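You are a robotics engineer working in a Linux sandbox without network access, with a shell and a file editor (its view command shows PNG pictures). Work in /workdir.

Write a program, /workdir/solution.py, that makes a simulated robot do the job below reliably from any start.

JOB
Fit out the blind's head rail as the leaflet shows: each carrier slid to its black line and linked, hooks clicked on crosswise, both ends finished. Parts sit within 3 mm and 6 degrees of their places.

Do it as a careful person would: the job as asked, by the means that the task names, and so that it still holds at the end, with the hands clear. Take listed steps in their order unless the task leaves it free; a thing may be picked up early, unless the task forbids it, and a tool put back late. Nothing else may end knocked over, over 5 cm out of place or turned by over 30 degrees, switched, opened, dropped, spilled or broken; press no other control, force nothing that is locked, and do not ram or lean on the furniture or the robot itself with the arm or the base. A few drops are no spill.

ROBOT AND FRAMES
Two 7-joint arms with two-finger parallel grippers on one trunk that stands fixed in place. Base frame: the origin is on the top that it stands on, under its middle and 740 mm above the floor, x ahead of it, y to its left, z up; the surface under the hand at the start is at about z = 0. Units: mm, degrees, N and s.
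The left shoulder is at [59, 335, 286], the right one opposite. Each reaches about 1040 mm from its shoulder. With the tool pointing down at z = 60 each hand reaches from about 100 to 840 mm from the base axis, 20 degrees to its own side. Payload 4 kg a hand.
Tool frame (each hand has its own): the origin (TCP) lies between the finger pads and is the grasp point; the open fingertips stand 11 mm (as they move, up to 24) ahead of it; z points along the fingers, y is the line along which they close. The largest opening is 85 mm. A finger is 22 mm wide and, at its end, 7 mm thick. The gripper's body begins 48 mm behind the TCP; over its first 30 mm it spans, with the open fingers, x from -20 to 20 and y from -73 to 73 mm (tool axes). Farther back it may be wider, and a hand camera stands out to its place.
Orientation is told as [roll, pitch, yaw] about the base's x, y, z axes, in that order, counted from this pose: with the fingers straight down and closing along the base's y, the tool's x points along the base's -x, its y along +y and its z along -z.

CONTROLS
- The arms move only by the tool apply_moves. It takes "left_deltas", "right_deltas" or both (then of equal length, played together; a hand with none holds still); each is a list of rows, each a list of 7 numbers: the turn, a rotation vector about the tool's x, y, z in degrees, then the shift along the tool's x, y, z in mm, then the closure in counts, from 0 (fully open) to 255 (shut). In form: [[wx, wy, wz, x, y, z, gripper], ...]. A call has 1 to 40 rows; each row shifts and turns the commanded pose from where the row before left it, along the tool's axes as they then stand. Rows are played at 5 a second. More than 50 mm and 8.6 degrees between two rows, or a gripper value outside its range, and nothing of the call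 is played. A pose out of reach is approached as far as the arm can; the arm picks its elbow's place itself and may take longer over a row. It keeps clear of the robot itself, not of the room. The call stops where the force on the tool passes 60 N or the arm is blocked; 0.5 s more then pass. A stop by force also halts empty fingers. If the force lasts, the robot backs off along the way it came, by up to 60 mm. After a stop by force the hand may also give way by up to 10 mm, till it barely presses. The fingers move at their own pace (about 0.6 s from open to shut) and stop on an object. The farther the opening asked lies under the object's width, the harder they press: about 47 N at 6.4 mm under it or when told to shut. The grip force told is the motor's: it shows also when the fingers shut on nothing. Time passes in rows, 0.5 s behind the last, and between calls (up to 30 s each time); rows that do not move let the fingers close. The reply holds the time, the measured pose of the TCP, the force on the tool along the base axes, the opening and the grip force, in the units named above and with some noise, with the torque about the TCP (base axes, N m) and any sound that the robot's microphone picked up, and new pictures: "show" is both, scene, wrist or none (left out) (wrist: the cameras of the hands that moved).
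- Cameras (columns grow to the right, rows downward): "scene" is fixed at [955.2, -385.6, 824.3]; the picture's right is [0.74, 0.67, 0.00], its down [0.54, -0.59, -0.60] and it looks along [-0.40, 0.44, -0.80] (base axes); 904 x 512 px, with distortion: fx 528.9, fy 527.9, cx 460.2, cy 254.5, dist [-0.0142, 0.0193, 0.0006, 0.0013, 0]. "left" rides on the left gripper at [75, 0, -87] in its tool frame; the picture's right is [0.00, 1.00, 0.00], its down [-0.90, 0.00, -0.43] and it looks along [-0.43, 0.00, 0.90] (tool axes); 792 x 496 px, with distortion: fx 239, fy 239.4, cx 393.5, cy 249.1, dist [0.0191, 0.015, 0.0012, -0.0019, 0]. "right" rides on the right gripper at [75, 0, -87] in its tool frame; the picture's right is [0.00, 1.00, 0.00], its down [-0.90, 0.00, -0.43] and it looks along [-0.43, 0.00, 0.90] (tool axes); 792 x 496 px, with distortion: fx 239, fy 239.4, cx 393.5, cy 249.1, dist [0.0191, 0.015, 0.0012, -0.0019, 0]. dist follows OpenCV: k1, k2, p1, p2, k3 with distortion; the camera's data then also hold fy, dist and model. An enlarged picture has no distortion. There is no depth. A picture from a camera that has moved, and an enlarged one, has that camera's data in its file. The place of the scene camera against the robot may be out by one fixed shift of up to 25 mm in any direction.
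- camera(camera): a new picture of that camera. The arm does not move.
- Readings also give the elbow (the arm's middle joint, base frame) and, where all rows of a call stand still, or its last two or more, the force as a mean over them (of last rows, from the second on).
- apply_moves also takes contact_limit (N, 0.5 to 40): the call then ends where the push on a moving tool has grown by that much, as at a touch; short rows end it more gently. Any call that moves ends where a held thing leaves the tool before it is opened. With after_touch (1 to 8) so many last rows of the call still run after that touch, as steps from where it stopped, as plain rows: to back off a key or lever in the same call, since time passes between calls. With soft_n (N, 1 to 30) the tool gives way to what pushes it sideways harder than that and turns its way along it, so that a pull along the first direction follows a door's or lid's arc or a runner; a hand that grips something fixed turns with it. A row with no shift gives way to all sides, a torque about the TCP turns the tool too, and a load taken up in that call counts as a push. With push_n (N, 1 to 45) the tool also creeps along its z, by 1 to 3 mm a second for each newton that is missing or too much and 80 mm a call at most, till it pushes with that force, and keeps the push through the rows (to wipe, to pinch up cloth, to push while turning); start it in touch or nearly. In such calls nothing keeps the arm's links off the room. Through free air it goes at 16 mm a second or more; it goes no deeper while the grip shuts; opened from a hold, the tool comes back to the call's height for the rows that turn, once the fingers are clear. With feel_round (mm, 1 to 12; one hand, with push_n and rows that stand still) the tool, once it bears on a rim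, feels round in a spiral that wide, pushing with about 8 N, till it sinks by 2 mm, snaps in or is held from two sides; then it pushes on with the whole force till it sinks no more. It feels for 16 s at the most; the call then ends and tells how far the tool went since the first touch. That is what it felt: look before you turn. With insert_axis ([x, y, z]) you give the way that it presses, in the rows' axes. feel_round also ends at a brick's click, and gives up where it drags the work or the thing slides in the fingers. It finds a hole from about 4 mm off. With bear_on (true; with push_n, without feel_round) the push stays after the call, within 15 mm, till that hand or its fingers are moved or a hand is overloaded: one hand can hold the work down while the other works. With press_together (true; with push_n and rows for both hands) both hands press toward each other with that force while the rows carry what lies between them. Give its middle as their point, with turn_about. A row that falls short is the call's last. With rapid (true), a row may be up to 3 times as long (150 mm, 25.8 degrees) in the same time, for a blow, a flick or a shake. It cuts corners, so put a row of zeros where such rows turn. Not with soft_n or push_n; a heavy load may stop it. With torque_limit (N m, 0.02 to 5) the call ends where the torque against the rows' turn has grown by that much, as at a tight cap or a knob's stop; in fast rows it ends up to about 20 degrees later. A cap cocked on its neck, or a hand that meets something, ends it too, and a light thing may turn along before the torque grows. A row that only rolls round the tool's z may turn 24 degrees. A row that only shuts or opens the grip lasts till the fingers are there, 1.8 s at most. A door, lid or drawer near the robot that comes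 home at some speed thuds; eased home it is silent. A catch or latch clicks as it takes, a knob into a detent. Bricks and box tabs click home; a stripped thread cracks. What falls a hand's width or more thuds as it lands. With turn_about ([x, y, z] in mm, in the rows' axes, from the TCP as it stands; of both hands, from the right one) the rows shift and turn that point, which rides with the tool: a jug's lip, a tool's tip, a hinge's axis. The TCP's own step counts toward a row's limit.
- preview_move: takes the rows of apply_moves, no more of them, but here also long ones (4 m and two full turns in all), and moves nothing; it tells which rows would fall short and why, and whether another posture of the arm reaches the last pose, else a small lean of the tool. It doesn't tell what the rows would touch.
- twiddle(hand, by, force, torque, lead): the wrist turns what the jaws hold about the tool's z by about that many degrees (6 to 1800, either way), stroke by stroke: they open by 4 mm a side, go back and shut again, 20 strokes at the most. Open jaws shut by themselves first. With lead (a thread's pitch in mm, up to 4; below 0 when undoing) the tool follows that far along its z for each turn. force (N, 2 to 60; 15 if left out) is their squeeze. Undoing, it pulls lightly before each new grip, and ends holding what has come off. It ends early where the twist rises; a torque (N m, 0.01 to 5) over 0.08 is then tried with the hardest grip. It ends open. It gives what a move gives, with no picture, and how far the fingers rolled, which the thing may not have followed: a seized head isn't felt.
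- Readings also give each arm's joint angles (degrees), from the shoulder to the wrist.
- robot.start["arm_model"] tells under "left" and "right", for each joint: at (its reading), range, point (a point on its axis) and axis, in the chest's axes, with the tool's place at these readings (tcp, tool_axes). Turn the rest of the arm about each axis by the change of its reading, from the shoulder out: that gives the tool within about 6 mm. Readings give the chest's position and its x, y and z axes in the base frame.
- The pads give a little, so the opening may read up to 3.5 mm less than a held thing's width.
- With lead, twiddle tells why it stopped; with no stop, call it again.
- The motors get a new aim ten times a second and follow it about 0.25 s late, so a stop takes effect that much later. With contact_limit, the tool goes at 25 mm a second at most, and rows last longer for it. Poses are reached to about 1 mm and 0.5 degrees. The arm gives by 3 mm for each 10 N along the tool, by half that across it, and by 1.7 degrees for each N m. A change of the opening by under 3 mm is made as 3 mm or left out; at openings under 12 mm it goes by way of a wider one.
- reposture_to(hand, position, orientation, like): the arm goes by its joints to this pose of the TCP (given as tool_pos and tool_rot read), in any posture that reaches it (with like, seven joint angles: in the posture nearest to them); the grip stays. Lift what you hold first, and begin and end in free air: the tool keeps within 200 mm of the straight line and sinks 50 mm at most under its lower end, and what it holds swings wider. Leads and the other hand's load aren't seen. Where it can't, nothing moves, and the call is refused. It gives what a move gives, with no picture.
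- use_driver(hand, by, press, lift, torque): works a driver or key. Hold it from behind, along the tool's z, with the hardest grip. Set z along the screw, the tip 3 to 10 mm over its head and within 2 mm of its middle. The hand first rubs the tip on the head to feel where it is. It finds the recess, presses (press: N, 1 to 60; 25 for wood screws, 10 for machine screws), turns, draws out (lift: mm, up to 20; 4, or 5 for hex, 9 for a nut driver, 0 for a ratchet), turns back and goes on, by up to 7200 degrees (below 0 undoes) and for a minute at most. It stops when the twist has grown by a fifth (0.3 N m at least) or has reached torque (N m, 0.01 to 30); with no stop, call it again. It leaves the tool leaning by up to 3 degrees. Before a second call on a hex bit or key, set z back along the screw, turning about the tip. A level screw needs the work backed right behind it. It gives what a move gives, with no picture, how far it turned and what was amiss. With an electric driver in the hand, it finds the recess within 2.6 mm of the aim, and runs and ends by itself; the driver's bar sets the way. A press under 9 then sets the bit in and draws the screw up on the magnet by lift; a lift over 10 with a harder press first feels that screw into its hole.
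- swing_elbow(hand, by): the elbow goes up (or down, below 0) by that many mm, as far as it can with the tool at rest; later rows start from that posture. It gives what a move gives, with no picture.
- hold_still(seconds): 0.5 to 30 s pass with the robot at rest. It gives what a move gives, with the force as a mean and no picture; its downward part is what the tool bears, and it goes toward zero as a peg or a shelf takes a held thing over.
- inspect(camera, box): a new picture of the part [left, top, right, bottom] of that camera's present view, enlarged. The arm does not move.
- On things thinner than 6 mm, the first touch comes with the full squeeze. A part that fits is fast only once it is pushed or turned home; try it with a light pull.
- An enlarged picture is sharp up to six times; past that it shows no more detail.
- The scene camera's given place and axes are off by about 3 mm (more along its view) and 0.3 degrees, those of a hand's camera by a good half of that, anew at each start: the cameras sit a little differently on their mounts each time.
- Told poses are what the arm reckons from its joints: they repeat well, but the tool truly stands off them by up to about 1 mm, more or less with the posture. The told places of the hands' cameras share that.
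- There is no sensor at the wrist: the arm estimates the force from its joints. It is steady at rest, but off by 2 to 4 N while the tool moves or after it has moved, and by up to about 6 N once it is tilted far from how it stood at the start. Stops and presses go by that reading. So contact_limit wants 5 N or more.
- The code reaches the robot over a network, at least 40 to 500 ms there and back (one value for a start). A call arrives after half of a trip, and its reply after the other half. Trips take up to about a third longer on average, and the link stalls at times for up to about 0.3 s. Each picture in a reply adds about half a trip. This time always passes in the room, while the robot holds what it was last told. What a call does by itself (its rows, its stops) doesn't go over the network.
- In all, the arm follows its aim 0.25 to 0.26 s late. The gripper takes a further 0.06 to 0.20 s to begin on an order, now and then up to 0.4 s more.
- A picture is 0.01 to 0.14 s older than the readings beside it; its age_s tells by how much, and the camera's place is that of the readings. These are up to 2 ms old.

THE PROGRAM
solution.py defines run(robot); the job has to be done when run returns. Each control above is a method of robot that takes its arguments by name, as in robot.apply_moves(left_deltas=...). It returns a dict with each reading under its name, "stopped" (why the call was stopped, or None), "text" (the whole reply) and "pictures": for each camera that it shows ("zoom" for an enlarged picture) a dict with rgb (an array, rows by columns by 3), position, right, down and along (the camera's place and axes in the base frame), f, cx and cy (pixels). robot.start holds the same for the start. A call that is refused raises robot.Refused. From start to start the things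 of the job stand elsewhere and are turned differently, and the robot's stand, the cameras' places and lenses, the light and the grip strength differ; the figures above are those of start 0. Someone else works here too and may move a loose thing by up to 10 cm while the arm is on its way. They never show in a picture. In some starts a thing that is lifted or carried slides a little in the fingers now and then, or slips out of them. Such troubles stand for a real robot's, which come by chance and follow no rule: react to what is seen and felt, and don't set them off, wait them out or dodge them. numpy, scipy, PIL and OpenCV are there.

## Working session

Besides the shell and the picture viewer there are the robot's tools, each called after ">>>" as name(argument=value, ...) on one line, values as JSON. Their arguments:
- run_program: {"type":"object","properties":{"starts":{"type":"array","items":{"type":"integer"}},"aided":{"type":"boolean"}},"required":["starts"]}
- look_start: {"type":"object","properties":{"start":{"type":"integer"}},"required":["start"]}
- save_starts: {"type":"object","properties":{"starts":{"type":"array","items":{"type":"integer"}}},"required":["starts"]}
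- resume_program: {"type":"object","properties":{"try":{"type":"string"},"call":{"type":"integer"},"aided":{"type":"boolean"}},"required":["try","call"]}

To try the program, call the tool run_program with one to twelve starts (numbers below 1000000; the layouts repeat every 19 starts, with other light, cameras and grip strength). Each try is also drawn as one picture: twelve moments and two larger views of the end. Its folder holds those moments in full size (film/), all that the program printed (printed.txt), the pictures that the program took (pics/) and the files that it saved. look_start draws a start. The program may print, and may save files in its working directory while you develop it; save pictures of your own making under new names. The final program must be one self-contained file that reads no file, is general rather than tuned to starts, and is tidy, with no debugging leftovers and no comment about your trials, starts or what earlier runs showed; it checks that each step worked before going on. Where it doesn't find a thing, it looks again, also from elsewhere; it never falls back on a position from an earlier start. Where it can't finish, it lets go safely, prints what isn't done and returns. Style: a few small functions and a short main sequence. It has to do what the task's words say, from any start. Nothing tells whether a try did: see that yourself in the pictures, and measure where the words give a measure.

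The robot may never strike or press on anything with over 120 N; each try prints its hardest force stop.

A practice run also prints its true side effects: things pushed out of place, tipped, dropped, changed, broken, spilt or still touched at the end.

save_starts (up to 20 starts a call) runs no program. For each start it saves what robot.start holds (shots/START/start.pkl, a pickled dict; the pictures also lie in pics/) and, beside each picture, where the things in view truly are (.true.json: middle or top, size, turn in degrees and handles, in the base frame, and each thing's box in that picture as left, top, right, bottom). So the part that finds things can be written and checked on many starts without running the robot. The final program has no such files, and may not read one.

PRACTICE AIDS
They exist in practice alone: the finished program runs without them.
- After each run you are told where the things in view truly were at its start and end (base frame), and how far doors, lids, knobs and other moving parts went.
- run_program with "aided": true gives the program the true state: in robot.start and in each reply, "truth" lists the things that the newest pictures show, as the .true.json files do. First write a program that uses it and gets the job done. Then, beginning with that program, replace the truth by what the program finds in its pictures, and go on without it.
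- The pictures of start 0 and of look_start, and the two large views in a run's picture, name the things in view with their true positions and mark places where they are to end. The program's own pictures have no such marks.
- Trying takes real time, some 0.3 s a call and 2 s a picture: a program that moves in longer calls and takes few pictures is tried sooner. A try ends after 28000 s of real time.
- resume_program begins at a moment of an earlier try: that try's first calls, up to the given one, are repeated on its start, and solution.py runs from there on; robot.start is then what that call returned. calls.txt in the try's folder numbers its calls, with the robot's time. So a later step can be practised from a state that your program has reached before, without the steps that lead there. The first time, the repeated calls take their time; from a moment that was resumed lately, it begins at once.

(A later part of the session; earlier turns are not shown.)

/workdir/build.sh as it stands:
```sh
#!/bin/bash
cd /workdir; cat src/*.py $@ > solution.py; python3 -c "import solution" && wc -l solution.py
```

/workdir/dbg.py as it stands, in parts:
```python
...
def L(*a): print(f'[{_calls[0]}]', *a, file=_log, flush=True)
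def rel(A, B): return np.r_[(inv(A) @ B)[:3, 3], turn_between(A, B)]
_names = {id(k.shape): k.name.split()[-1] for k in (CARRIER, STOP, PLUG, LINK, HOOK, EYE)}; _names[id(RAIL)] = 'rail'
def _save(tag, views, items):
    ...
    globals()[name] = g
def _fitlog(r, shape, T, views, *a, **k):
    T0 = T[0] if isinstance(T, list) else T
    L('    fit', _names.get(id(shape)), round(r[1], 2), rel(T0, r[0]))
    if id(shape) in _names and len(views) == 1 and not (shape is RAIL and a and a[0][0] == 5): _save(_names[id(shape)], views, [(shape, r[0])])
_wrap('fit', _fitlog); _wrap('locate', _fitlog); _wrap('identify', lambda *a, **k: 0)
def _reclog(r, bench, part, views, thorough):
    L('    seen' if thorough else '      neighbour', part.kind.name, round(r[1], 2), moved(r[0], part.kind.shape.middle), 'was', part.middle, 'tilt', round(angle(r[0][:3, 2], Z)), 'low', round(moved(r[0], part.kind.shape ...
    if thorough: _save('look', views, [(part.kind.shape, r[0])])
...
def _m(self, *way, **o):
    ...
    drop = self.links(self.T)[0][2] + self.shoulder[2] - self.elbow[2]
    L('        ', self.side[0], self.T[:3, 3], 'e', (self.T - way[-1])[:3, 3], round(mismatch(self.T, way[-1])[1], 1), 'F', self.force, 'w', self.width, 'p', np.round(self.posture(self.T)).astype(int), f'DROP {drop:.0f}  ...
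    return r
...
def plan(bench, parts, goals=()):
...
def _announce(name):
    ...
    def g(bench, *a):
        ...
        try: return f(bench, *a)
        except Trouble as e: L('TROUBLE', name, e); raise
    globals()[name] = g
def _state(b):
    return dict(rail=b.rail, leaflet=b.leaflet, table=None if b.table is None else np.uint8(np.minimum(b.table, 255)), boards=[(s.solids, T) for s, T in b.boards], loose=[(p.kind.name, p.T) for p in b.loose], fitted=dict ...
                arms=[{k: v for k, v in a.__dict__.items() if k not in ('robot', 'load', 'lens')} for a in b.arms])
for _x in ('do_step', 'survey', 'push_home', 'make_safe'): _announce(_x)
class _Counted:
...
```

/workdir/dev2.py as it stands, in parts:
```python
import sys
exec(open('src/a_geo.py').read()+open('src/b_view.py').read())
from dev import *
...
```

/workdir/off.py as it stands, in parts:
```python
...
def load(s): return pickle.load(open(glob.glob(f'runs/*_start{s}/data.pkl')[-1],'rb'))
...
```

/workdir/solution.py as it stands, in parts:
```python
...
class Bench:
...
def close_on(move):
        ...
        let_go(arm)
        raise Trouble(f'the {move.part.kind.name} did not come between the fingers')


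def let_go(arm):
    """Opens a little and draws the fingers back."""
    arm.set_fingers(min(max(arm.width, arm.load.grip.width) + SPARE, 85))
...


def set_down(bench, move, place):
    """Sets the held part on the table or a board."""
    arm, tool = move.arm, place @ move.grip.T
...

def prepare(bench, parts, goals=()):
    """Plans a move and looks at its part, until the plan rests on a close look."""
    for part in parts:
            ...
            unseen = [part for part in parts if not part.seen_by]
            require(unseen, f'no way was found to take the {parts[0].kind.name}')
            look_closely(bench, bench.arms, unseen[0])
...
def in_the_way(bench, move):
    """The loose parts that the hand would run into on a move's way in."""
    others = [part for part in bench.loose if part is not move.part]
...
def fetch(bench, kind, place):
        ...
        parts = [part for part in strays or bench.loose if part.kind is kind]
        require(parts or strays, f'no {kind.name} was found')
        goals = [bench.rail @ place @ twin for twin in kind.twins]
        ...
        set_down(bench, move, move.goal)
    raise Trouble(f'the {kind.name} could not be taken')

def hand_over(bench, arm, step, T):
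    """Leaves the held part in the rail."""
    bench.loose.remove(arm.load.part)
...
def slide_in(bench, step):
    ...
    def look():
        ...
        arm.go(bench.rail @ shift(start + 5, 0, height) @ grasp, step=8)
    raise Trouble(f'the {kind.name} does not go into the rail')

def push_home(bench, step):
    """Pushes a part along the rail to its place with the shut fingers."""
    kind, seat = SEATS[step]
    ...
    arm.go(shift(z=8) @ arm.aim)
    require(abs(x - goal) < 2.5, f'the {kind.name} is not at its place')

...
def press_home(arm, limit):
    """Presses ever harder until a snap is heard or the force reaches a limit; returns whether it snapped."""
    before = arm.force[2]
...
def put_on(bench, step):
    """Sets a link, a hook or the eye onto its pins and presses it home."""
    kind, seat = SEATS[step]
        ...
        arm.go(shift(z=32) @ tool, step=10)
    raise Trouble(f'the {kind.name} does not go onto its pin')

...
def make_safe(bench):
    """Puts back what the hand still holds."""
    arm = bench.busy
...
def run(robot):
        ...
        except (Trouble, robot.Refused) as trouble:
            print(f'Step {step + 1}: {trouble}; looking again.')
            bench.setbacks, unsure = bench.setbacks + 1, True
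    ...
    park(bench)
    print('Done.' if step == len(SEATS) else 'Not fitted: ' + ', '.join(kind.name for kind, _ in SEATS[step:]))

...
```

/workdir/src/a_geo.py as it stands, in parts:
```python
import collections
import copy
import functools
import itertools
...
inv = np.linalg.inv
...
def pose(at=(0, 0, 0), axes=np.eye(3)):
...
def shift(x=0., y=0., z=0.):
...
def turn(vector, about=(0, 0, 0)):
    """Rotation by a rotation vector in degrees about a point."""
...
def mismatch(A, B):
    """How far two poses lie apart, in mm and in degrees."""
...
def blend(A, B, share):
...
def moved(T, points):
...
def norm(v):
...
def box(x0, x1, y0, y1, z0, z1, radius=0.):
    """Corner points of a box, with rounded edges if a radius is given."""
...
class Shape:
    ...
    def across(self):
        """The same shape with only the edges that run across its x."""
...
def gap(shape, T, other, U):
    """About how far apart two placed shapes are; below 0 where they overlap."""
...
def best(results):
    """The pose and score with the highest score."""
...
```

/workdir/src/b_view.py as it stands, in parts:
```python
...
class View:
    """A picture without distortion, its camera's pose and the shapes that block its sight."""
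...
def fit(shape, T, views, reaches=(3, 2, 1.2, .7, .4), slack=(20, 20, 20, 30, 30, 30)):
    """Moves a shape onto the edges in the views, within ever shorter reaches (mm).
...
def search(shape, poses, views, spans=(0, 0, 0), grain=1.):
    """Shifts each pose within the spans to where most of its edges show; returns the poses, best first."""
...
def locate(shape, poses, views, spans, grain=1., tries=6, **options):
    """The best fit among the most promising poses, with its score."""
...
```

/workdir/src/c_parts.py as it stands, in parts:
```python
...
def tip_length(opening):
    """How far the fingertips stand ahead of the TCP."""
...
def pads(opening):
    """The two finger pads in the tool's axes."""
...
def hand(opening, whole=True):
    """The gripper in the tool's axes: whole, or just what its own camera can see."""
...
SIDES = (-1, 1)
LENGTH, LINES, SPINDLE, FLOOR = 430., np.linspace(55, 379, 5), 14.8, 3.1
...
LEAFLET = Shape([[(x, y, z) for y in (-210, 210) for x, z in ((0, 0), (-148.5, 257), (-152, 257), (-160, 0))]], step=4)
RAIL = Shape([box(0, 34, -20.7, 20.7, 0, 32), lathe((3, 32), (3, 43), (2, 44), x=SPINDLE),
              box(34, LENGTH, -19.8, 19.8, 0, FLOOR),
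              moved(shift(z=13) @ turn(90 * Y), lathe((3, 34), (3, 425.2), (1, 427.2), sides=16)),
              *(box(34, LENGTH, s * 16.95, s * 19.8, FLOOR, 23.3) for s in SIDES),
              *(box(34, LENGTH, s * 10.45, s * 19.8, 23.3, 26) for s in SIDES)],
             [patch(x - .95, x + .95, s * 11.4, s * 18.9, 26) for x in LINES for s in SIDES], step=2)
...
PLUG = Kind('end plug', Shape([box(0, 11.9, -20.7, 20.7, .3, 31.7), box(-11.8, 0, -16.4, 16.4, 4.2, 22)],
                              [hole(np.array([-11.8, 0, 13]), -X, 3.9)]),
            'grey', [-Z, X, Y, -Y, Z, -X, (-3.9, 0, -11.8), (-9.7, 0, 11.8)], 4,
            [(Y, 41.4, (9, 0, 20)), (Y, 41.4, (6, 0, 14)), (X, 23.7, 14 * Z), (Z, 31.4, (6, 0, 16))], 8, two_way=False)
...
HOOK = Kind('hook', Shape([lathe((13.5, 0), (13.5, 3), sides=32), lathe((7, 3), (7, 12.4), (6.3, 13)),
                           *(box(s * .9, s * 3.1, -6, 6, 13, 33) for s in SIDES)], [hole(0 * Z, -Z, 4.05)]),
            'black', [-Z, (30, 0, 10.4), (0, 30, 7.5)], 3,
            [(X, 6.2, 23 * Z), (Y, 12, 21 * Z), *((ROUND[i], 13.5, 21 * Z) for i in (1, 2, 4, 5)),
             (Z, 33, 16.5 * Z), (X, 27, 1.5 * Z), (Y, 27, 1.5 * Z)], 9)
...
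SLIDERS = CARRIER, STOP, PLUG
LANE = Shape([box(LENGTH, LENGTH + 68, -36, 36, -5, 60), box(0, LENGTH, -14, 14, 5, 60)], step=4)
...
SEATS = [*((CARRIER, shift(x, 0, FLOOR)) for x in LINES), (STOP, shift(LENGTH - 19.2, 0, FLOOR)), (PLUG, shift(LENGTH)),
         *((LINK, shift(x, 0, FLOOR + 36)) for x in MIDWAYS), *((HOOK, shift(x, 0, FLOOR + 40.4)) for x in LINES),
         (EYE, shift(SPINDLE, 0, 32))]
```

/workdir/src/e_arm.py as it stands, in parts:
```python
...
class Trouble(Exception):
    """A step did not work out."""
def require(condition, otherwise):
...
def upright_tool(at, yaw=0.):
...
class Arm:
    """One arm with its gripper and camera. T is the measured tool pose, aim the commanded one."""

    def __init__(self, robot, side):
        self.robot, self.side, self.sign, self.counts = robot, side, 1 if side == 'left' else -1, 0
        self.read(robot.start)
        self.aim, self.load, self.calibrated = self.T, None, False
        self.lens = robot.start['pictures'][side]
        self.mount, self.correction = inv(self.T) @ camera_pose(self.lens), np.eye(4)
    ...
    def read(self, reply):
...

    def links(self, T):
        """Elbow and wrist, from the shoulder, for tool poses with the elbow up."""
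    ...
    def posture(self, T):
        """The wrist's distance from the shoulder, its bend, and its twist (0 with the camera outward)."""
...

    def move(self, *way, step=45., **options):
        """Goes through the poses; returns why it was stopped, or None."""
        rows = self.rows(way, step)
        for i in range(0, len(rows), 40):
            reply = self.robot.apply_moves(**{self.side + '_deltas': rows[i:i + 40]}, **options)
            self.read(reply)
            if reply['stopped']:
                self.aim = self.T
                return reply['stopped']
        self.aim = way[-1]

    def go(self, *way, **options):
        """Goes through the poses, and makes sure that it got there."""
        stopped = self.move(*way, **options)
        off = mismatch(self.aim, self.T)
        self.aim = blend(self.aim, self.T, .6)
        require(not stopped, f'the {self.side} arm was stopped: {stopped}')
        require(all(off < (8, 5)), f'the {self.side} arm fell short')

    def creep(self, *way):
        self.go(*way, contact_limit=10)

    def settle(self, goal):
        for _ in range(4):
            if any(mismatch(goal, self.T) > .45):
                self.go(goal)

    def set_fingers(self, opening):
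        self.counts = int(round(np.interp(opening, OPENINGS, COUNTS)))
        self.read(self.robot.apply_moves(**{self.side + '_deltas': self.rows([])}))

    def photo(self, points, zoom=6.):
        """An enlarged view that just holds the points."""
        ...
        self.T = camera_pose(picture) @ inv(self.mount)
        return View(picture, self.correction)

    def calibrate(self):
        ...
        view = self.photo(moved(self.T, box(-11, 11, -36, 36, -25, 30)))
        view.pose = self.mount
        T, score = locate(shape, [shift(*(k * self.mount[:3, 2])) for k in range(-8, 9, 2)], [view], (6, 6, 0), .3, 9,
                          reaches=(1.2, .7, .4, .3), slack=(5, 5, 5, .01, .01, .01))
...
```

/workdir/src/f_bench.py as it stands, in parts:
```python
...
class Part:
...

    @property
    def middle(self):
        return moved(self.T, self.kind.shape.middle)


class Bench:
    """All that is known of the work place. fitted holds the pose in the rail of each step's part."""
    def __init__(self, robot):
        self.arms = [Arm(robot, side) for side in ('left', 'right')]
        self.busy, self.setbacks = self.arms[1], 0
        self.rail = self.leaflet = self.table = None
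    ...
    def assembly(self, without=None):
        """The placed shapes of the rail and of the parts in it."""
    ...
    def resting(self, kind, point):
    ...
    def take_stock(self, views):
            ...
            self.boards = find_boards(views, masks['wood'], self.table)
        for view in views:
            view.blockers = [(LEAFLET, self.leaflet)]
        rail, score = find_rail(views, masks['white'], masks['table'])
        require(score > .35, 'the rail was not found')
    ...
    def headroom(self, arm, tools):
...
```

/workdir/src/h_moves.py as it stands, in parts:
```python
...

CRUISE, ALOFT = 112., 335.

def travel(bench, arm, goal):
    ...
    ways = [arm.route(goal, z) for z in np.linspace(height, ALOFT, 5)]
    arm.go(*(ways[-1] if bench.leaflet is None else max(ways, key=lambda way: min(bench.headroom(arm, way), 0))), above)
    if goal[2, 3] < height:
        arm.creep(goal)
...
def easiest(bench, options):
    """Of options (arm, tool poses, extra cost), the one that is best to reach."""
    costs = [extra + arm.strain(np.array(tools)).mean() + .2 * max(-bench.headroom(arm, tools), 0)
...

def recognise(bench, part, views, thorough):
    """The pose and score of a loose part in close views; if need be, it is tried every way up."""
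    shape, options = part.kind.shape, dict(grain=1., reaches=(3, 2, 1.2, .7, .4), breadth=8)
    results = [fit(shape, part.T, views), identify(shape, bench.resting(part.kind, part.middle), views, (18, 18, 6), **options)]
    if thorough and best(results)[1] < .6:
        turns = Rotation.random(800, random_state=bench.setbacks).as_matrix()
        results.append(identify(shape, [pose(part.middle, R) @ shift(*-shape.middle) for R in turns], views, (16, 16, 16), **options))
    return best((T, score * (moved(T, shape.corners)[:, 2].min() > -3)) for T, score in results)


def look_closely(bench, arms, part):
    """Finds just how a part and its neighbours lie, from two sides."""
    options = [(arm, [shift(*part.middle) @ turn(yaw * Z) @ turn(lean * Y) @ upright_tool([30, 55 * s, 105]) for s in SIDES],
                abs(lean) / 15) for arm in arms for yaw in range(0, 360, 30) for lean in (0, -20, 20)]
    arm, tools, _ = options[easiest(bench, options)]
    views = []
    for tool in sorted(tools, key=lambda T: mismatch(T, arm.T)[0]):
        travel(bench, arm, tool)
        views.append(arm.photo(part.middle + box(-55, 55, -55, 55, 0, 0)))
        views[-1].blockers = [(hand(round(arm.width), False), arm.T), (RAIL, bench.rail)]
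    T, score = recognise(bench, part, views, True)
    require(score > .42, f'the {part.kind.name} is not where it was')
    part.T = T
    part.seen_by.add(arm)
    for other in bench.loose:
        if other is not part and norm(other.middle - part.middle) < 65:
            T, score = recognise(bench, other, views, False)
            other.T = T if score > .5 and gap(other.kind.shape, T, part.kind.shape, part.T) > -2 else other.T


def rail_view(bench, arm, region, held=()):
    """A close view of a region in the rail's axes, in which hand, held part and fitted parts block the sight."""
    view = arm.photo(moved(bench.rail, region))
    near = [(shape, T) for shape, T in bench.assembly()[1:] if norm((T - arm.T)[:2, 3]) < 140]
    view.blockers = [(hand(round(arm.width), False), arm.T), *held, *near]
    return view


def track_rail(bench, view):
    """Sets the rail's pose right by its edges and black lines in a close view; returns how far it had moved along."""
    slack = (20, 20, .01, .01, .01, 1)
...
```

```bash
cd /workdir; python3 - <<'EOF'
import re
def sub(f, a, b, n=1):
    s=open(f).read(); assert s.count(a)>=1, (f,a); open(f,'w').write(s.replace(a,b) if n==0 else s.replace(a,b,n))
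sub('src/a_geo.py','import collections\n','import collections\nimport contextlib\n')
sub('src/b_view.py','''    @property
    def eye(self):''','''    def behind(self, things):
        """The same view, with more placed shapes that block its sight."""
        view = copy.copy(self)
        view.blockers = self.blockers + things
        return view

    @property
    def eye(self):''')
s=open('src/e_arm.py').read()
a=s.index('    def move(self'); b=s.index('    def set_fingers')
s=s[:a]+'''    def move(self, *way, step=45., **options):
        """Goes through the poses; returns why it was stopped, or None."""
        rows, stopped = self.rows(way, step), None
        while rows and not stopped:
            reply = self.robot.apply_moves(**{self.side + '_deltas': rows[:40]}, **options)
            rows, stopped = rows[40:], reply['stopped']
            self.read(reply)
        drift = .25 if all(mismatch(way[-1], self.T) < 1.5) else .8
        self.aim = self.T if stopped else blend(way[-1], self.T, drift * (norm(self.force) < 7))
        if self.load and self.width < 1:
            self.load = None
            raise Trouble(f'the {self.side} hand lost its part')
        return stopped

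    def go(self, *way, **options):
        """Goes through the poses, and makes sure that it got there."""
        stopped = self.move(*way, **options)
        require(not stopped, f'the {self.side} arm was {stopped}')
        require(all(mismatch(way[-1], self.T) < (8, 5)), f'the {self.side} arm fell short')

    def touch(self, goal, limit=8):
        """Goes slowly toward a pose, as far as it can without pressing; returns how far it stays off."""
        if self.move(goal, contact_limit=limit) and mismatch(goal, self.T)[0] > 2:
            self.move(goal, contact_limit=limit + 3)
        return mismatch(goal, self.T)[0]

    def creep(self, *way):
        for goal in way:
            require(self.touch(goal, 10) < 3.5, f'the {self.side} hand met something')

'''+s[b:]
s=s.replace('''        self.aim, self.load, self.calibrated = self.T, None, False
''','''        self.aim, self.load, self.grasp, self.calibrated = self.T, None, None, False
''')
s=s.replace('''    """One arm with its gripper and camera. T is the measured tool pose, aim the commanded one."""
''','''    """One arm with its gripper and camera.

    T is the measured tool pose, aim the commanded one, and grasp the tool's pose in the axes of its load."""
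''')
s=s.replace('''    def links(self, T):''','''    @property
    def held(self):
        """The placed shape of the load."""
        return self.load.part.kind.shape, self.T @ inv(self.grasp)

    def links(self, T):''')
s=s.replace('''        return View(picture, self.correction)
''','''        return View(picture, self.correction).behind([(hand(round(self.width), False), self.T)])
''')
s=s.replace("        view.pose = self.mount\n","        view.pose, view.blockers = self.mount, []\n")
open('src/e_arm.py','w').write(s)
sub('src/f_bench.py','''        for view in views:
            view.blockers = [(LEAFLET, self.leaflet)]
''','''        views = [view.behind([(LEAFLET, self.leaflet)]) for view in views]
''')
sub('src/f_bench.py','self.busy, self.setbacks = self.arms[1], 0','self.busy, self.setbacks, self.missed = self.arms[1], 0, set()')
s=open('src/h_moves.py').read()
a=s.index('def recognise')
s=s[:a]+'''def recognise(bench, part, views, thorough):
    """The pose and score of a loose part in close views; if need be, it is tried every way up."""
    shape = part.kind.shape
    tried = functools.partial(identify, shape, views=views, grain=1., reaches=(3, 2, 1.2, .7, .4), breadth=8)
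    results = [fit(shape, part.T, views), tried(bench.resting(part.kind, part.middle), spans=(18, 18, 6))]
    results += [fit(shape, shift(z=z) @ best(results)[0], views) for z in (-6, -3, 3, 6)]
    if thorough and best(results)[1] < .6:
        turns = Rotation.random(800, random_state=bench.setbacks).as_matrix()
        results.append(tried([pose(part.middle, R) @ shift(*-shape.middle) for R in turns], spans=(16, 16, 16)))
    return best((T, score * (moved(T, shape.corners)[:, 2].min() > -3)) for T, score in results)


def look_closely(bench, arms, part):
    """Finds just how a part and its neighbours lie, from two sides."""
    pair = [upright_tool([30, 55 * s, 105]) for s in SIDES]
    options = [(arm, [shift(*part.middle) @ turn(yaw * Z) @ turn(lean * Y) @ T for T in pair], abs(lean) / 15)
               for arm in arms for yaw in range(0, 360, 30) for lean in (0, -20, 20)]
    arm, tools, _ = options[easiest(bench, options)]
    views = []
    for tool in sorted(tools, key=lambda T: mismatch(T, arm.T)[0]):
        travel(bench, arm, tool)
        views.append(arm.photo(part.middle + box(-55, 55, -55, 55, 0, 0)).behind([(RAIL, bench.rail)]))
    T, score = recognise(bench, part, views, True)
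    require(score > .42, f'the {part.kind.name} is not where it was')
    part.T = T
    part.seen_by.add(arm)
    for other in bench.loose:
        if other is not part and norm(other.middle - part.middle) < 65:
            T, score = recognise(bench, other, views, False)
            other.T = T if score > .5 and gap(other.kind.shape, T, part.kind.shape, part.T) > -2 else other.T


def track_rail(bench, view):
    """Sets the rail's pose right by its edges and black lines in a close view."""
    view, slack = view.behind(bench.assembly()[1:]), (20, 20, .01, .01, .01, 1)
    rail, _ = best(fit(RAIL, bench.rail @ shift(y=y), [view], (3, 2, 1.2, .7), slack) for y in range(-12, 13, 4))
    rail = search(RAIL.across(), [rail @ shift(x) for x in np.arange(-25, 25, .5)], [view], grain=.5)[0]
    rail, score = fit(RAIL, rail, [view], (2, 1.2, .7, .4), slack)
    require(score > .4, 'the rail is not where it was')
    bench.rail = rail


def track_part(bench, view, step, span=0, slack=FLAT):
    """The pose in the rail of a fitted part that is sought in a close view, or None."""
    poses = [bench.rail @ shift(x) @ bench.fitted[step] for x in range(-span, span + 1, 10)]
    T, score = locate(SEATS[step][0].shape, poses, [view.behind(bench.assembly(step))], (6, 6, 0), .7, slack=slack)
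    T = inv(bench.rail) @ T
    return T if score > .35 and abs(T[1, 3]) < 3 else None


def track_load(arm, view):
    """Sets the grasp right; the part may have slid or swung between the pads."""
    (shape, T), axes = arm.held, abs(arm.grasp[:3, :3])
    T, score = fit(shape, T, [view], slack=np.r_[axes @ (.8, .5, .5), axes @ (.3, .5, .3)])
    swung = [arm.T @ shift(z=z) @ turn(a * Y, 20 * Z) @ inv(arm.grasp) for a in range(-24, 25, 6) for z in (0, 4)]
    slid = locate(shape, swung, [view], (8, 8, 0), .7, slack=np.r_[axes @ (5, .5, 5), axes @ (.3, 9, .3)])
    T, score = best([(T, score + .08), slid])
    require(score > .4 and all(mismatch(inv(T) @ arm.T, arm.grasp) < (7, 12)), 'the part sits askew in the fingers')
    arm.grasp = inv(T) @ arm.T
'''
s=s.replace("CRUISE, ALOFT = 112., 335.","CRUISE, ALOFT, FLAT = 112., 335., (9, 9, .3, .01, .01, .01)")
s=s.replace('''    arm.go(*(ways[-1] if bench.leaflet is None else max(ways, key=lambda way: min(bench.headroom(arm, way), 0))), above)
''','''    way = ways[-1] if bench.leaflet is None else max(ways, key=lambda way: min(bench.headroom(arm, way), 0))
    arm.go(*way, above)
''')
s=s.replace('"""Of options (arm, tool poses, extra cost), the one that is best to reach."""','"""Which of the options (arm, tool poses, extra cost) is best to reach."""')
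open('src/h_moves.py','w').write(s)
EOF
cat > src/i_steps.py <<'EOF'


# ---------------------------------------------------------------- taking parts

def pick_up(bench, move):
    arm, tool = move.arm, move.part.T @ move.grip.T
    arm.set_fingers(move.grip.width + SPARE)
    travel(bench, arm, tool @ shift(z=-30))
    arm.creep(tool)
    close_on(move)
    arm.grasp = move.grip.T


def close_on(move):
    arm, width = move.arm, move.grip.width
    arm.set_fingers(0)
    arm.load = move
    if not .5 * width - 1 < arm.width < width + 2.5:
        let_go(arm)
        raise Trouble(f'the {move.part.kind.name} did not come between the fingers')


def let_go(arm):
    """Opens a little and draws the fingers back."""
    arm.set_fingers(min(max(arm.width, arm.load.grip.width) + SPARE, 85))
    arm.load = None
    arm.go(arm.aim @ shift(z=-8), arm.aim @ shift(z=-30), step=12)


def set_down(bench, move, place):
    """Sets the held part on the table or a board."""
    arm, tool = move.arm, place @ move.grip.T
    travel(bench, arm, shift(z=22) @ tool)
    arm.touch(shift(z=-.4) @ tool)
    move.part.T = place
    let_go(arm)


def prepare(bench, parts, goals=()):
    """Plans a move and looks at its part, until the plan rests on a close look."""
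    for part in parts:
        part.seen_by.clear()
    while True:
        move = plan(bench, parts, goals)
        if move is None:
            unseen = [part for part in parts if not part.seen_by]
            require(unseen, f'no way was found to take the {parts[0].kind.name}')
            look_closely(bench, bench.arms, unseen[0])
        elif move.arm in move.part.seen_by:
            return move
        else:
            look_closely(bench, [move.arm], move.part)


def in_the_way(bench, move):
    """The loose parts that the hand would run into on a move's way in."""
    others = [part for part in bench.loose if part is not move.part]
    gaps = hand_gaps(bench.others(move.part), move.part.T @ move.grip.T, move.grip.width)
    return [part for part, room in zip(others, gaps) if room < 0]


def fetch(bench, kind, place):
    """Takes a part so that it can be brought to a place in the rail's axes; first clears the way to the rail."""
    for _ in range(10):
        strays = [part for part in bench.loose if gap(LANE, bench.rail, part.kind.shape, part.T) < 0]
        parts = [part for part in strays or bench.loose if part.kind is kind]
        require(parts or strays, f'no {kind.name} was found')
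        goals = [bench.rail @ place @ twin for twin in kind.twins]
        move = prepare(bench, parts, goals) if parts and len(strays) < 2 else prepare(bench, strays[:1])
        for blocker in in_the_way(bench, move)[:1]:
            move = min(move, prepare(bench, [blocker]), key=lambda m: len(in_the_way(bench, m)))
        pick_up(bench, move)
        if move.final:
            move.arm.grasp = inv(bench.rail @ place) @ move.goal @ move.grip.T
            return move.arm
        set_down(bench, move, move.goal)
    raise Trouble(f'the {kind.name} could not be taken')


def hand_over(bench, arm, step, T):
    """Leaves the held part in the rail."""
    bench.loose.remove(arm.load.part)
    bench.fitted[step] = T
    let_go(arm)


# ---------------------------------------------------------------- carriers, stop and plug

MOUTH = box(LENGTH - 62, LENGTH + 40, -30, 30, 15, 45)


def stand_up(bench, arm, x):
    """Stands the load on the table in line with the rail and takes it anew, so that it is truly upright."""
    tool = bench.rail @ shift(x) @ arm.grasp
    arm.touch(tool)
    arm.set_fingers(arm.load.grip.width + SPARE)
    if mismatch(tool, arm.T)[0] > 1:
        arm.creep(tool)
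    close_on(arm.load)
    arm.grasp = shift(z=(arm.T - tool)[2, 3]) @ arm.grasp


def look_at_mouth(bench, arm):
    """Finds the rail's open end and the upright load; returns how far along the rail the load is."""
    view = arm.photo(moved(bench.rail, MOUTH))
    track_rail(bench, view.behind([arm.held]))
    shape, T = arm.held
    T, score = locate(shape, [T], [view.behind(bench.assembly())], (6, 6, 0), .7, slack=FLAT)
    if score > .4:
        arm.grasp = shift(*(inv(T) @ arm.T - arm.grasp)[:2, 3]) @ arm.grasp
    return (inv(bench.rail) @ arm.held[1])[0, 3]


def guide_in(bench, arm, flush, end, height):
    """Tries the load in the open end, where its nose is flush at some x; goes on unless the rail gives way."""
    arm.creep(bench.rail @ shift(flush + 16, 0, height) @ arm.grasp)
    look_at_mouth(bench, arm)
    for goal in (flush - 11, end, end):
        arm.move(bench.rail @ shift(goal, 0, height) @ arm.grasp, contact_limit=14)
        x = look_at_mouth(bench, arm)
        if x < end + 4 or x > flush - 5:
            break
    return x < end + 4


def slide_in(bench, step):
    """Brings a carrier, the stop or the plug to the rail's open end and guides it in."""
    kind, seat = SEATS[step]
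    flush = LENGTH - kind.shape.corners[:, 0].min()
    arm = fetch(bench, kind, shift(flush + 16))
    travel(bench, arm, bench.rail @ shift(flush + 16, 0, 25) @ arm.grasp)
    track_rail(bench, arm.photo(moved(bench.rail, MOUTH)).behind([arm.held]))
    try:
        for rise in (.6, .3, .9, .6):
            stand_up(bench, arm, flush + 16)
            if guide_in(bench, arm, flush, max(flush - 36, seat[0, 3] + 1), seat[2, 3] + rise):
                return
            arm.creep(bench.rail @ shift(flush + 16, 0, seat[2, 3] + rise) @ arm.grasp)
        raise Trouble(f'the {kind.name} does not go into the rail')
    finally:
        x = (inv(bench.rail) @ arm.T @ inv(arm.grasp))[0, 3]
        if arm.load and x < flush - 2:
            hand_over(bench, arm, step, shift(x, 0, seat[2, 3]))


def find_slider(bench, arm, step):
    """How far along the rail a part in it is; missed twice, it counts as loose again."""
    view = arm.photo(moved(bench.rail @ shift(bench.fitted[step][0, 3]), box(-65, 30, -28, 28, 20, 50)))
    track_rail(bench, view)
    T = track_part(bench, view, step, 10)
    if T is None:
        if step in bench.missed:
            del bench.fitted[step]
        bench.missed ^= {step}
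        raise Trouble(f'the {SEATS[step][0].name} is not where it was put')
    bench.fitted[step][0, 3] = T[0, 3]
    return T[0, 3]


def push_home(bench, step):
    """Pushes a part along the rail to its place with the shut fingers."""
    kind, seat = SEATS[step]
    reach, goal, x = kind.shape.corners[:, 0].max() + 11, seat[0, 3], bench.fitted[step][0, 3]

    def pusher(at, lean, rise=0.):
        tip = shift(at, 0, (6 if kind is PLUG else 21) + rise)
        return bench.rail @ tip @ turn(lean * X) @ upright_tool(tip_length(0) * Z)

    options = [(arm, [pusher(at + reach, lean) for at in (x, goal)], abs(lean) / 12)
               for lean in (0, -12, 12) for arm in bench.arms]
    choice = easiest(bench, options)
    arm, lean = options[choice][0], (0, -12, 12)[choice // 2]
    travel(bench, arm, pusher(x + reach + 6, lean, 40))
    arm.set_fingers(0)
    for _ in range(9):
        x = find_slider(bench, arm, step)
        if x < goal - 1.6 and 0 < step < len(LINES) - 1:
            arm.creep(pusher(x + reach + 6, lean, 40), pusher(x - reach - 6, lean, 40), pusher(x - reach - 6, lean))
            arm.creep(pusher(goal + 2 - reach, lean), pusher(goal - 3 - reach, lean, 40))
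            arm.creep(pusher(goal + reach + 8, lean, 40))
        elif x > goal + (.6 if kind is PLUG else 1):
            end = max(x - 125, goal + 4) if x > goal + 12 else goal - (kind is PLUG)
            stopped = arm.move(pusher(x + reach + 6, lean), pusher(end + reach, lean), contact_limit=15)
            bench.fitted[step][0, 3] = min((inv(bench.rail) @ arm.T)[0, 3] - reach, x) if stopped else end
        else:
            break
    arm.go(bench.rail @ shift(5, 0, 5) @ inv(bench.rail) @ arm.aim)
    require(abs(x - goal) < 2.5, f'the {kind.name} is not at its place')


# ---------------------------------------------------------------- links, hooks and eye

def press_home(arm, limit):
    """Presses ever harder until a snap is heard or the force reaches a limit; returns whether it snapped."""
    before, snapped = arm.force[2], False
    for _ in range(12):
        stopped, snapped = arm.move(shift(z=-2.5) @ arm.aim), 'snap' in arm.text
        if stopped or snapped or arm.force[2] - before > limit:
            break
    arm.move(shift(z=(arm.T - arm.aim)[2, 3]) @ arm.aim, step=4)
    return snapped


def pins(bench, view, step):
    """Where a link, a hook or the eye has to go, given how its carriers stand."""
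    place = SEATS[step][1].copy()
    if SEATS[step][0] is HOOK:
        carrier = track_part(bench, view, abs(LINES - place[0, 3]).argmin())
        require(carrier is not None, 'a carrier is not at its line')
        place[:2, 3] = carrier[:2, 3]
    return place


def put_on(bench, step):
    """Sets a link, a hook or the eye onto its pins and presses it home."""
    kind, seat = SEATS[step]
    arm, region = fetch(bench, kind, seat), seat @ shift(z=10)
    region = moved(region, box(-48, 48, -25, 25, -25, 45))
    travel(bench, arm, bench.rail @ seat @ shift(z=32) @ arm.grasp)
    for _ in range(3):
        view = arm.photo(region)
        track_load(arm, view)
        track_rail(bench, view.behind([arm.held]))
        place = pins(bench, view.behind([arm.held]), step)
        tool = bench.rail @ place @ arm.grasp
        arm.creep(shift(z=16) @ tool)
        if arm.touch(shift(z=1) @ tool) < 2.4 and (press_home(arm, 50 if kind is HOOK else 25) or kind is not HOOK):
            hand_over(bench, arm, step, place)
            return check_seat(bench, arm.photo(region), step)
        arm.go(shift(z=32) @ tool, step=10)
    raise Trouble(f'the {kind.name} does not go onto its pin')


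def check_seat(bench, view, step):
    """Makes sure that a part stayed on its pins; a hook has snapped fast."""
    kind, seat = SEATS[step]
    track_rail(bench, view)
    T = track_part(bench, view, step, slack=(9, 9, .5, 2, 2, 9))
    if kind is not HOOK and (T is None or any(mismatch(T, seat) > (3, 6))):
        del bench.fitted[step]
        raise Trouble(f'the {kind.name} did not stay on its pins')


# ---------------------------------------------------------------- the job

def do_step(bench, step):
    sliding = SEATS[step][0] in SLIDERS
    if step not in bench.fitted:
        (slide_in if sliding else put_on)(bench, step)
    if sliding:
        push_home(bench, step)


def make_safe(bench):
    """Puts back what the hand still holds."""
    if bench.busy.load:
        set_down(bench, bench.busy.load, bench.busy.load.part.T)


def run(robot):
    bench, step, unsure = Bench(robot), 0, True
    while step < len(SEATS) and bench.setbacks < 6:
        try:
            if unsure:
                make_safe(bench)
                survey(bench)
            do_step(bench, step)
            step, unsure = step + 1, False
        except (Trouble, robot.Refused) as trouble:
            print(f'Step {step + 1}: {trouble}; looking again.')
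            bench.setbacks, unsure = bench.setbacks + 1, True
    for action in (make_safe, park):
        with contextlib.suppress(Trouble, robot.Refused):
            action(bench)
    print('Done.' if step == len(SEATS) else 'Not fitted: ' + ', '.join(kind.name for kind, _ in SEATS[step:]))
EOF
python3 - <<'EOF'
s=open('/workdir/dbg.py').read()
s=s.replace('''def _fitlog(r, shape, T, views, *a, **k):
    T0 = T[0] if isinstance(T, list) else T
    L('    fit', _names.get(id(shape)), round(r[1], 2), rel(T0, r[0]))
    if id(shape) in _names and len(views) == 1 and not (shape is RAIL and a and a[0][0] == 5): _save(_names[id(shape)], views, [(shape, r[0])])
''','''def _fitlog(r, shape, T, views, *a, **k):
    if shape is RAIL and a and a[0][0] == 3: return
    T0 = T[len(T) // 2] if isinstance(T, list) else T
    if shape is RAIL: T0 = _B[0].rail
    L('    fit', _names.get(id(shape)), round(r[1], 2), rel(T0, r[0]), *(['in rail', (inv(_B[0].rail) @ r[0])[:3, 3]] if _B[0] and shape is not RAIL and id(shape) in _names else []))
    if id(shape) in _names and len(views) == 1: _save(_names[id(shape)], views, [(shape, r[0])])
''')
s=s.replace("'w', self.width, 'p', np.round(self.posture(self.T)).astype(int), f'DROP {drop:.0f} {self.joints}' if drop > 40 else '', *heard, r or '')","'w', self.width, 'p', np.round(self.posture(self.T)).astype(int), f'DROP {drop:.0f}' if drop > 40 else '', *heard, ('STOP ' + r.split('): ')[-1][:44]) if r else '')")
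s=s.replace("if k not in ('robot', 'load', 'lens')","if k not in ('robot', 'load', 'lens', 'text')")
s=s.replace("for _x in ('do_step', 'survey', 'push_home', 'make_safe')","for _x in ('do_step', 'survey', 'push_home', 'make_safe', 'stand_up', 'check_seat')")
s=s.replace("except Trouble as e: L('TROUBLE', name, e); raise","except Trouble as e: (name in ('do_step', 'survey', 'make_safe')) and L('TROUBLE', name, e); raise")
open('/workdir/dbg.py','w').write(s)
EOF
./build.sh dbg.py; rm -f log.txt
```

```text
1366 solution.py
```

```bash
cd /workdir; python3 - <<'EOF'
def sub(f, a, b):
    s=open(f).read(); assert s.count(a)==1, (f,a); open(f,'w').write(s.replace(a,b))
sub('src/i_steps.py','''    arm, region = fetch(bench, kind, seat), seat @ shift(z=10)
    region = moved(region, box(-48, 48, -25, 25, -25, 45))
''','''    arm = fetch(bench, kind, seat)
    region = moved(bench.rail @ seat, box(-48, 48, -25, 25, -15, 55))
''')
sub('src/i_steps.py','0 < step < len(LINES) - 1','0 < step < len(LINES)')
EOF
./build.sh dbg.py; rm -f log.txt; python3 -m pyflakes solution.py 2>/dev/null | head
```

```text
1366 solution.py
```

>>> run_program(starts=[95,96,97,81])

```text
start 95: the program ran to its end; ended at 705 s after 360 calls; force stops 0; side effects: rail plug is still touched; picture: runs/022_start95/film.png
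truly, at the start (base frame, mm): blind head rail middle [423.0, 82.0, 22.0], turned -89.0 degrees; slat carrier middle [507.0, 131.0, 33.0], turned -160.0 degrees; slat carrier middle [594.0, 252.0, 33.0], turned -179.0 degrees; slat carrier middle [570.0, 180.0, 33.0], turned 73.0 degrees; slat carrier middle [454.0, 343.0, 25.0], turned -139.0 degrees; slat carrier middle [622.0, 120.0, 33.0], turned 90.0 degrees; red end stop middle [691.0, 203.0, 7.0], turned 84.0 degrees; grey end plug middle [678.0, 108.0, 21.0], turned 99.0 degrees; blue spacer link middle [538.0, -244.0, 15.0], turned 100.0 degrees; blue spacer link middle [595.0, -218.0, 15.0], turned 148.0 degrees; blue spacer link middle [615.0, -130.0, 15.0], turned 180.0 degrees; blue spacer link middle [648.0, -6.0, 13.0], turned -81.0 degrees; black slat hook middle [578.0, -331.0, 17.0], turned -95.0 degrees; black slat hook middle [475.0, -240.0, 8.0], turned 72.0 degrees; black slat hook middle [573.0, -75.0, 16.0], turned 106.0 degrees; black slat hook middle [557.0, 5.0, 9.0], turned -173.0 degrees
truly, at the end (base frame, mm): blind head rail middle [421.0, 95.0, 22.0], turned -90.0 degrees; slat carrier middle [420.0, 254.0, 28.0], turned -90.0 degrees; slat carrier middle [420.0, 174.0, 28.0], turned -89.0 degrees; slat carrier middle [422.0, 12.0, 28.0], turned -89.0 degrees; slat carrier middle [422.0, -69.0, 28.0], turned -89.0 degrees; slat carrier middle [421.0, 93.0, 28.0], turned -89.0 degrees; red end stop middle [422.0, -102.0, 21.0], turned -89.0 degrees; grey end plug middle [239.0, 611.0, 281.0], turned -123.0 degrees; blue spacer link middle [538.0, -244.0, 15.0], turned 100.0 degrees; blue spacer link middle [595.0, -218.0, 15.0], turned 148.0 degrees; blue spacer link middle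 [615.0, -130.0, 15.0], turned 180.0 degrees; blue spacer link middle [648.0, -6.0, 13.0], turned -81.0 degrees; black slat hook middle [578.0, -331.0, 17.0], turned -95.0 degrees; black slat hook middle [475.0, -240.0, 8.0], turned 72.0 degrees; black slat hook middle [573.0, -75.0, 16.0], turned 106.0 degrees; black slat hook middle [557.0, 5.0, 9.0], turned -173.0 degrees
Step 6: the end stop is not at its place; looking again.
Step 7: the left arm fell short; looking again.
Step 7: the left arm fell short; looking again.
Step 7: the left arm fell short; looking again.
Step 7: the left arm fell short; looking again.
Step 7: the left arm fell short; looking again.
Not fitted: end plug, link, link, link, link, hook, hook, hook, hook, hook, wand eye

start 96: the program ran to its end; ended at 1037 s after 601 calls; force stops 0; side effects: none; picture: runs/022_start96/film.png
truly, at the start (base frame, mm): blind head rail middle [420.0, 30.0, 22.0], turned 90.0 degrees; slat carrier middle [681.0, 92.0, 30.0], turned 64.0 degrees; slat carrier middle [615.0, 245.0, 33.0], turned -38.0 degrees; slat carrier middle [510.0, 336.0, 33.0], turned -171.0 degrees; slat carrier middle [478.0, 165.0, 29.0], turned -139.0 degrees; slat carrier middle [673.0, 315.0, 33.0], turned 172.0 degrees; red end stop middle [559.0, 132.0, 26.0], turned -108.0 degrees; grey end plug middle [611.0, 114.0, 24.0], turned -6.0 degrees; blue spacer link middle [579.0, -244.0, 15.0], turned -78.0 degrees; blue spacer link middle [615.0, -300.0, 15.0], turned -90.0 degrees; blue spacer link middle [585.0, -108.0, 15.0], turned -107.0 degrees; blue spacer link middle [669.0, -198.0, 14.0], turned -167.0 degrees; black slat hook middle [532.0, -161.0, 16.0], turned 118.0 degrees; black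 slat hook middle [479.0, -207.0, 8.0], turned 52.0 degrees; black slat hook middle [394.0, -234.0, 8.0], turned 98.0 degrees; black slat hook middle [493.0, -110.0, 13.0], turned 119.0 degrees
truly, at the end (base frame, mm): blind head rail middle [418.0, -1.0, 22.0], turned 90.0 degrees; slat carrier middle [418.0, 165.0, 28.0], turned -90.0 degrees; slat carrier middle [419.0, 4.0, 28.0], turned -90.0 degrees; slat carrier middle [418.0, 84.0, 28.0], turned 90.0 degrees; slat carrier middle [420.0, -159.0, 28.0], turned 90.0 degrees; slat carrier middle [419.0, -77.0, 28.0], turned 90.0 degrees; red end stop middle [417.0, 195.0, 21.0], turned -90.0 degrees; grey end plug middle [417.0, 214.0, 16.0], turned 90.0 degrees; blue spacer link middle [420.0, -119.0, 46.0], turned 90.0 degrees; blue spacer link middle [420.0, -38.0, 46.0], turned 90.0 degrees; blue spacer link middle [419.0, 123.0, 46.0], turned -90.0 degrees; blue spacer link middle [419.0, 43.0, 46.0], turned -90.0 degrees; black slat hook middle [532.0, -161.0, 16.0], turned 118.0 degrees; black slat hook middle [479.0, -207.0, 8.0], turned 52.0 degrees; black slat hook middle [394.0, -234.0, 8.0], turned 98.0 degrees; black slat hook middle [613.0, -157.0, 25.0], turned 120.0 degrees
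Step 8: the link does not go onto its pin; looking again.
Step 11: no way was found to take the link; looking again.
Step 12: a carrier is not at its line; looking again.
Step 12: the hook did not come between the fingers; looking again.
Step 12: a carrier is not at its line; looking again.
Step 12: a carrier is not at its line; looking again.
Not fitted: hook, hook, hook, hook, hook, wand eye

start 97: the program ran to its end; ended at 619 s after 323 calls; force stops 0; side effects: none; picture: runs/022_start97/film.png
truly, at the start (base frame, mm): blind head rail middle [437.0, 0.0, 22.0], turned 88.0 degrees; slat carrier middle [660.0, 105.0, 33.0], turned -135.0 degrees; slat carrier middle [572.0, 186.0, 33.0], turned 178.0 degrees; slat carrier middle [469.0, 309.0, 28.0], turned 24.0 degrees; slat carrier middle [612.0, 335.0, 33.0], turned -157.0 degrees; slat carrier middle [598.0, 93.0, 33.0], turned 79.0 degrees; red end stop middle [632.0, 229.0, 26.0], turned -155.0 degrees; grey end plug middle [678.0, 361.0, 16.0], turned 177.0 degrees; blue spacer link middle [579.0, -295.0, 15.0], turned 92.0 degrees; blue spacer link middle [615.0, -190.0, 15.0], turned 180.0 degrees; blue spacer link middle [516.0, -284.0, 15.0], turned -119.0 degrees; blue spacer link middle [647.0, -136.0, 15.0], turned -76.0 degrees; black slat hook middle [441.0, -302.0, 8.0], turned -144.0 degrees; black slat hook middle [528.0, -216.0, 25.0], turned 90.0 degrees; black slat hook middle [591.0, -144.0, 16.0], turned -82.0 degrees; black slat hook middle [524.0, -112.0, 16.0], turned -5.0 degrees
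truly, at the end (base frame, mm): blind head rail middle [434.0, -71.0, 22.0], turned 89.0 degrees; slat carrier middle [434.0, -67.0, 28.0], turned 89.0 degrees; slat carrier middle [430.0, -230.0, 28.0], turned 89.0 degrees; slat carrier middle [436.0, 11.0, 28.0], turned -92.0 degrees; slat carrier middle [433.0, -148.0, 28.0], turned 89.0 degrees; slat carrier middle [435.0, -25.0, 28.0], turned 88.0 degrees; red end stop middle [632.0, 229.0, 26.0], turned -155.0 degrees; grey end plug middle [678.0, 361.0, 16.0], turned 177.0 degrees; blue spacer link middle [579.0, -295.0, 15.0], turned 92.0 degrees; blue spacer link middle [615.0, -190.0, 15.0], turned 180.0 degrees; blue spacer link middle [516.0, -284.0, 15.0], turned -119.0 degrees; blue spacer link middle [647.0, -136.0, 15.0], turned -76.0 degrees; black slat hook middle [441.0, -307.0, 8.0], turned -139.0 degrees; black slat hook middle [528.0, -216.0, 25.0], turned 90.0 degrees; black slat hook middle [591.0, -144.0, 16.0], turned -82.0 degrees; black slat hook middle [524.0, -112.0, 16.0], turned -5.0 degrees
Step 4: the carrier is not where it was put; looking again.
Step 4: the carrier is not where it was put; looking again.
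Step 5: the carrier is not where it was; looking again.
Step 5: no carrier was found; looking again.
Step 5: the carrier is not where it was; looking again.
Step 5: the carrier is not where it was; looking again.
Not fitted: carrier, end stop, end plug, link, link, link, link, hook, hook, hook, hook, hook, wand eye

start 81: the program ran to its end; ended at 275 s after 120 calls; force stops 0; side effects: none; picture: runs/022_start81/film.png
truly, at the start (base frame, mm): blind head rail middle [370.0, -20.0, 22.0], turned 90.0 degrees; slat carrier middle [635.0, 275.0, 28.0], turned 81.0 degrees; slat carrier middle [508.0, 188.0, 33.0], turned -78.0 degrees; slat carrier middle [452.0, 227.0, 33.0], turned 23.0 degrees; slat carrier middle [482.0, 310.0, 33.0], turned -136.0 degrees; slat carrier middle [576.0, 13.0, 30.0], turned 68.0 degrees; red end stop middle [638.0, 77.0, 7.0], turned -170.0 degrees; grey end plug middle [572.0, 215.0, 24.0], turned 90.0 degrees; blue spacer link middle [555.0, -302.0, 15.0], turned 95.0 degrees; blue spacer link middle [361.0, -319.0, 7.0], turned -175.0 degrees; blue spacer link middle [562.0, -191.0, 15.0], turned -115.0 degrees; blue spacer link middle [565.0, -110.0, 15.0], turned -148.0 degrees; black slat hook middle [498.0, -338.0, 25.0], turned 91.0 degrees; black slat hook middle [508.0, -236.0, 16.0], turned -6.0 degrees; black slat hook middle [410.0, -223.0, 9.0], turned 98.0 degrees; black slat hook middle [442.0, -188.0, 8.0], turned -17.0 degrees
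truly, at the end (base frame, mm): blind head rail middle [373.0, -66.0, 22.0], turned 89.0 degrees; slat carrier middle [635.0, 275.0, 28.0], turned 81.0 degrees; slat carrier middle [508.0, 188.0, 33.0], turned -78.0 degrees; slat carrier middle [452.0, 227.0, 33.0], turned 23.0 degrees; slat carrier middle [482.0, 310.0, 33.0], turned -136.0 degrees; slat carrier middle [372.0, -175.0, 28.0], turned -91.0 degrees; red end stop middle [638.0, 77.0, 7.0], turned -170.0 degrees; grey end plug middle [572.0, 215.0, 24.0], turned 90.0 degrees; blue spacer link middle [555.0, -302.0, 15.0], turned 95.0 degrees; blue spacer link middle [361.0, -319.0, 7.0], turned -175.0 degrees; blue spacer link middle [562.0, -191.0, 15.0], turned -115.0 degrees; blue spacer link middle [565.0, -110.0, 15.0], turned -148.0 degrees; black slat hook middle [498.0, -338.0, 25.0], turned 91.0 degrees; black slat hook middle [508.0, -236.0, 16.0], turned -6.0 degrees; black slat hook middle [410.0, -223.0, 9.0], turned 98.0 degrees; black slat hook middle [442.0, -188.0, 8.0], turned -17.0 degrees
Step 1: the rail is not where it was; looking again.
Step 1: the carrier is not at its place; looking again.
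Step 1: the left arm fell short; looking again.
Step 1: the left arm fell short; looking again.
Step 1: the left arm fell short; looking again.
Step 1: the left arm fell short; looking again.
Not fitted: carrier, carrier, carrier, carrier, carrier, end stop, end plug, link, link, link, link, hook, hook, hook, hook, hook, wand eye
```

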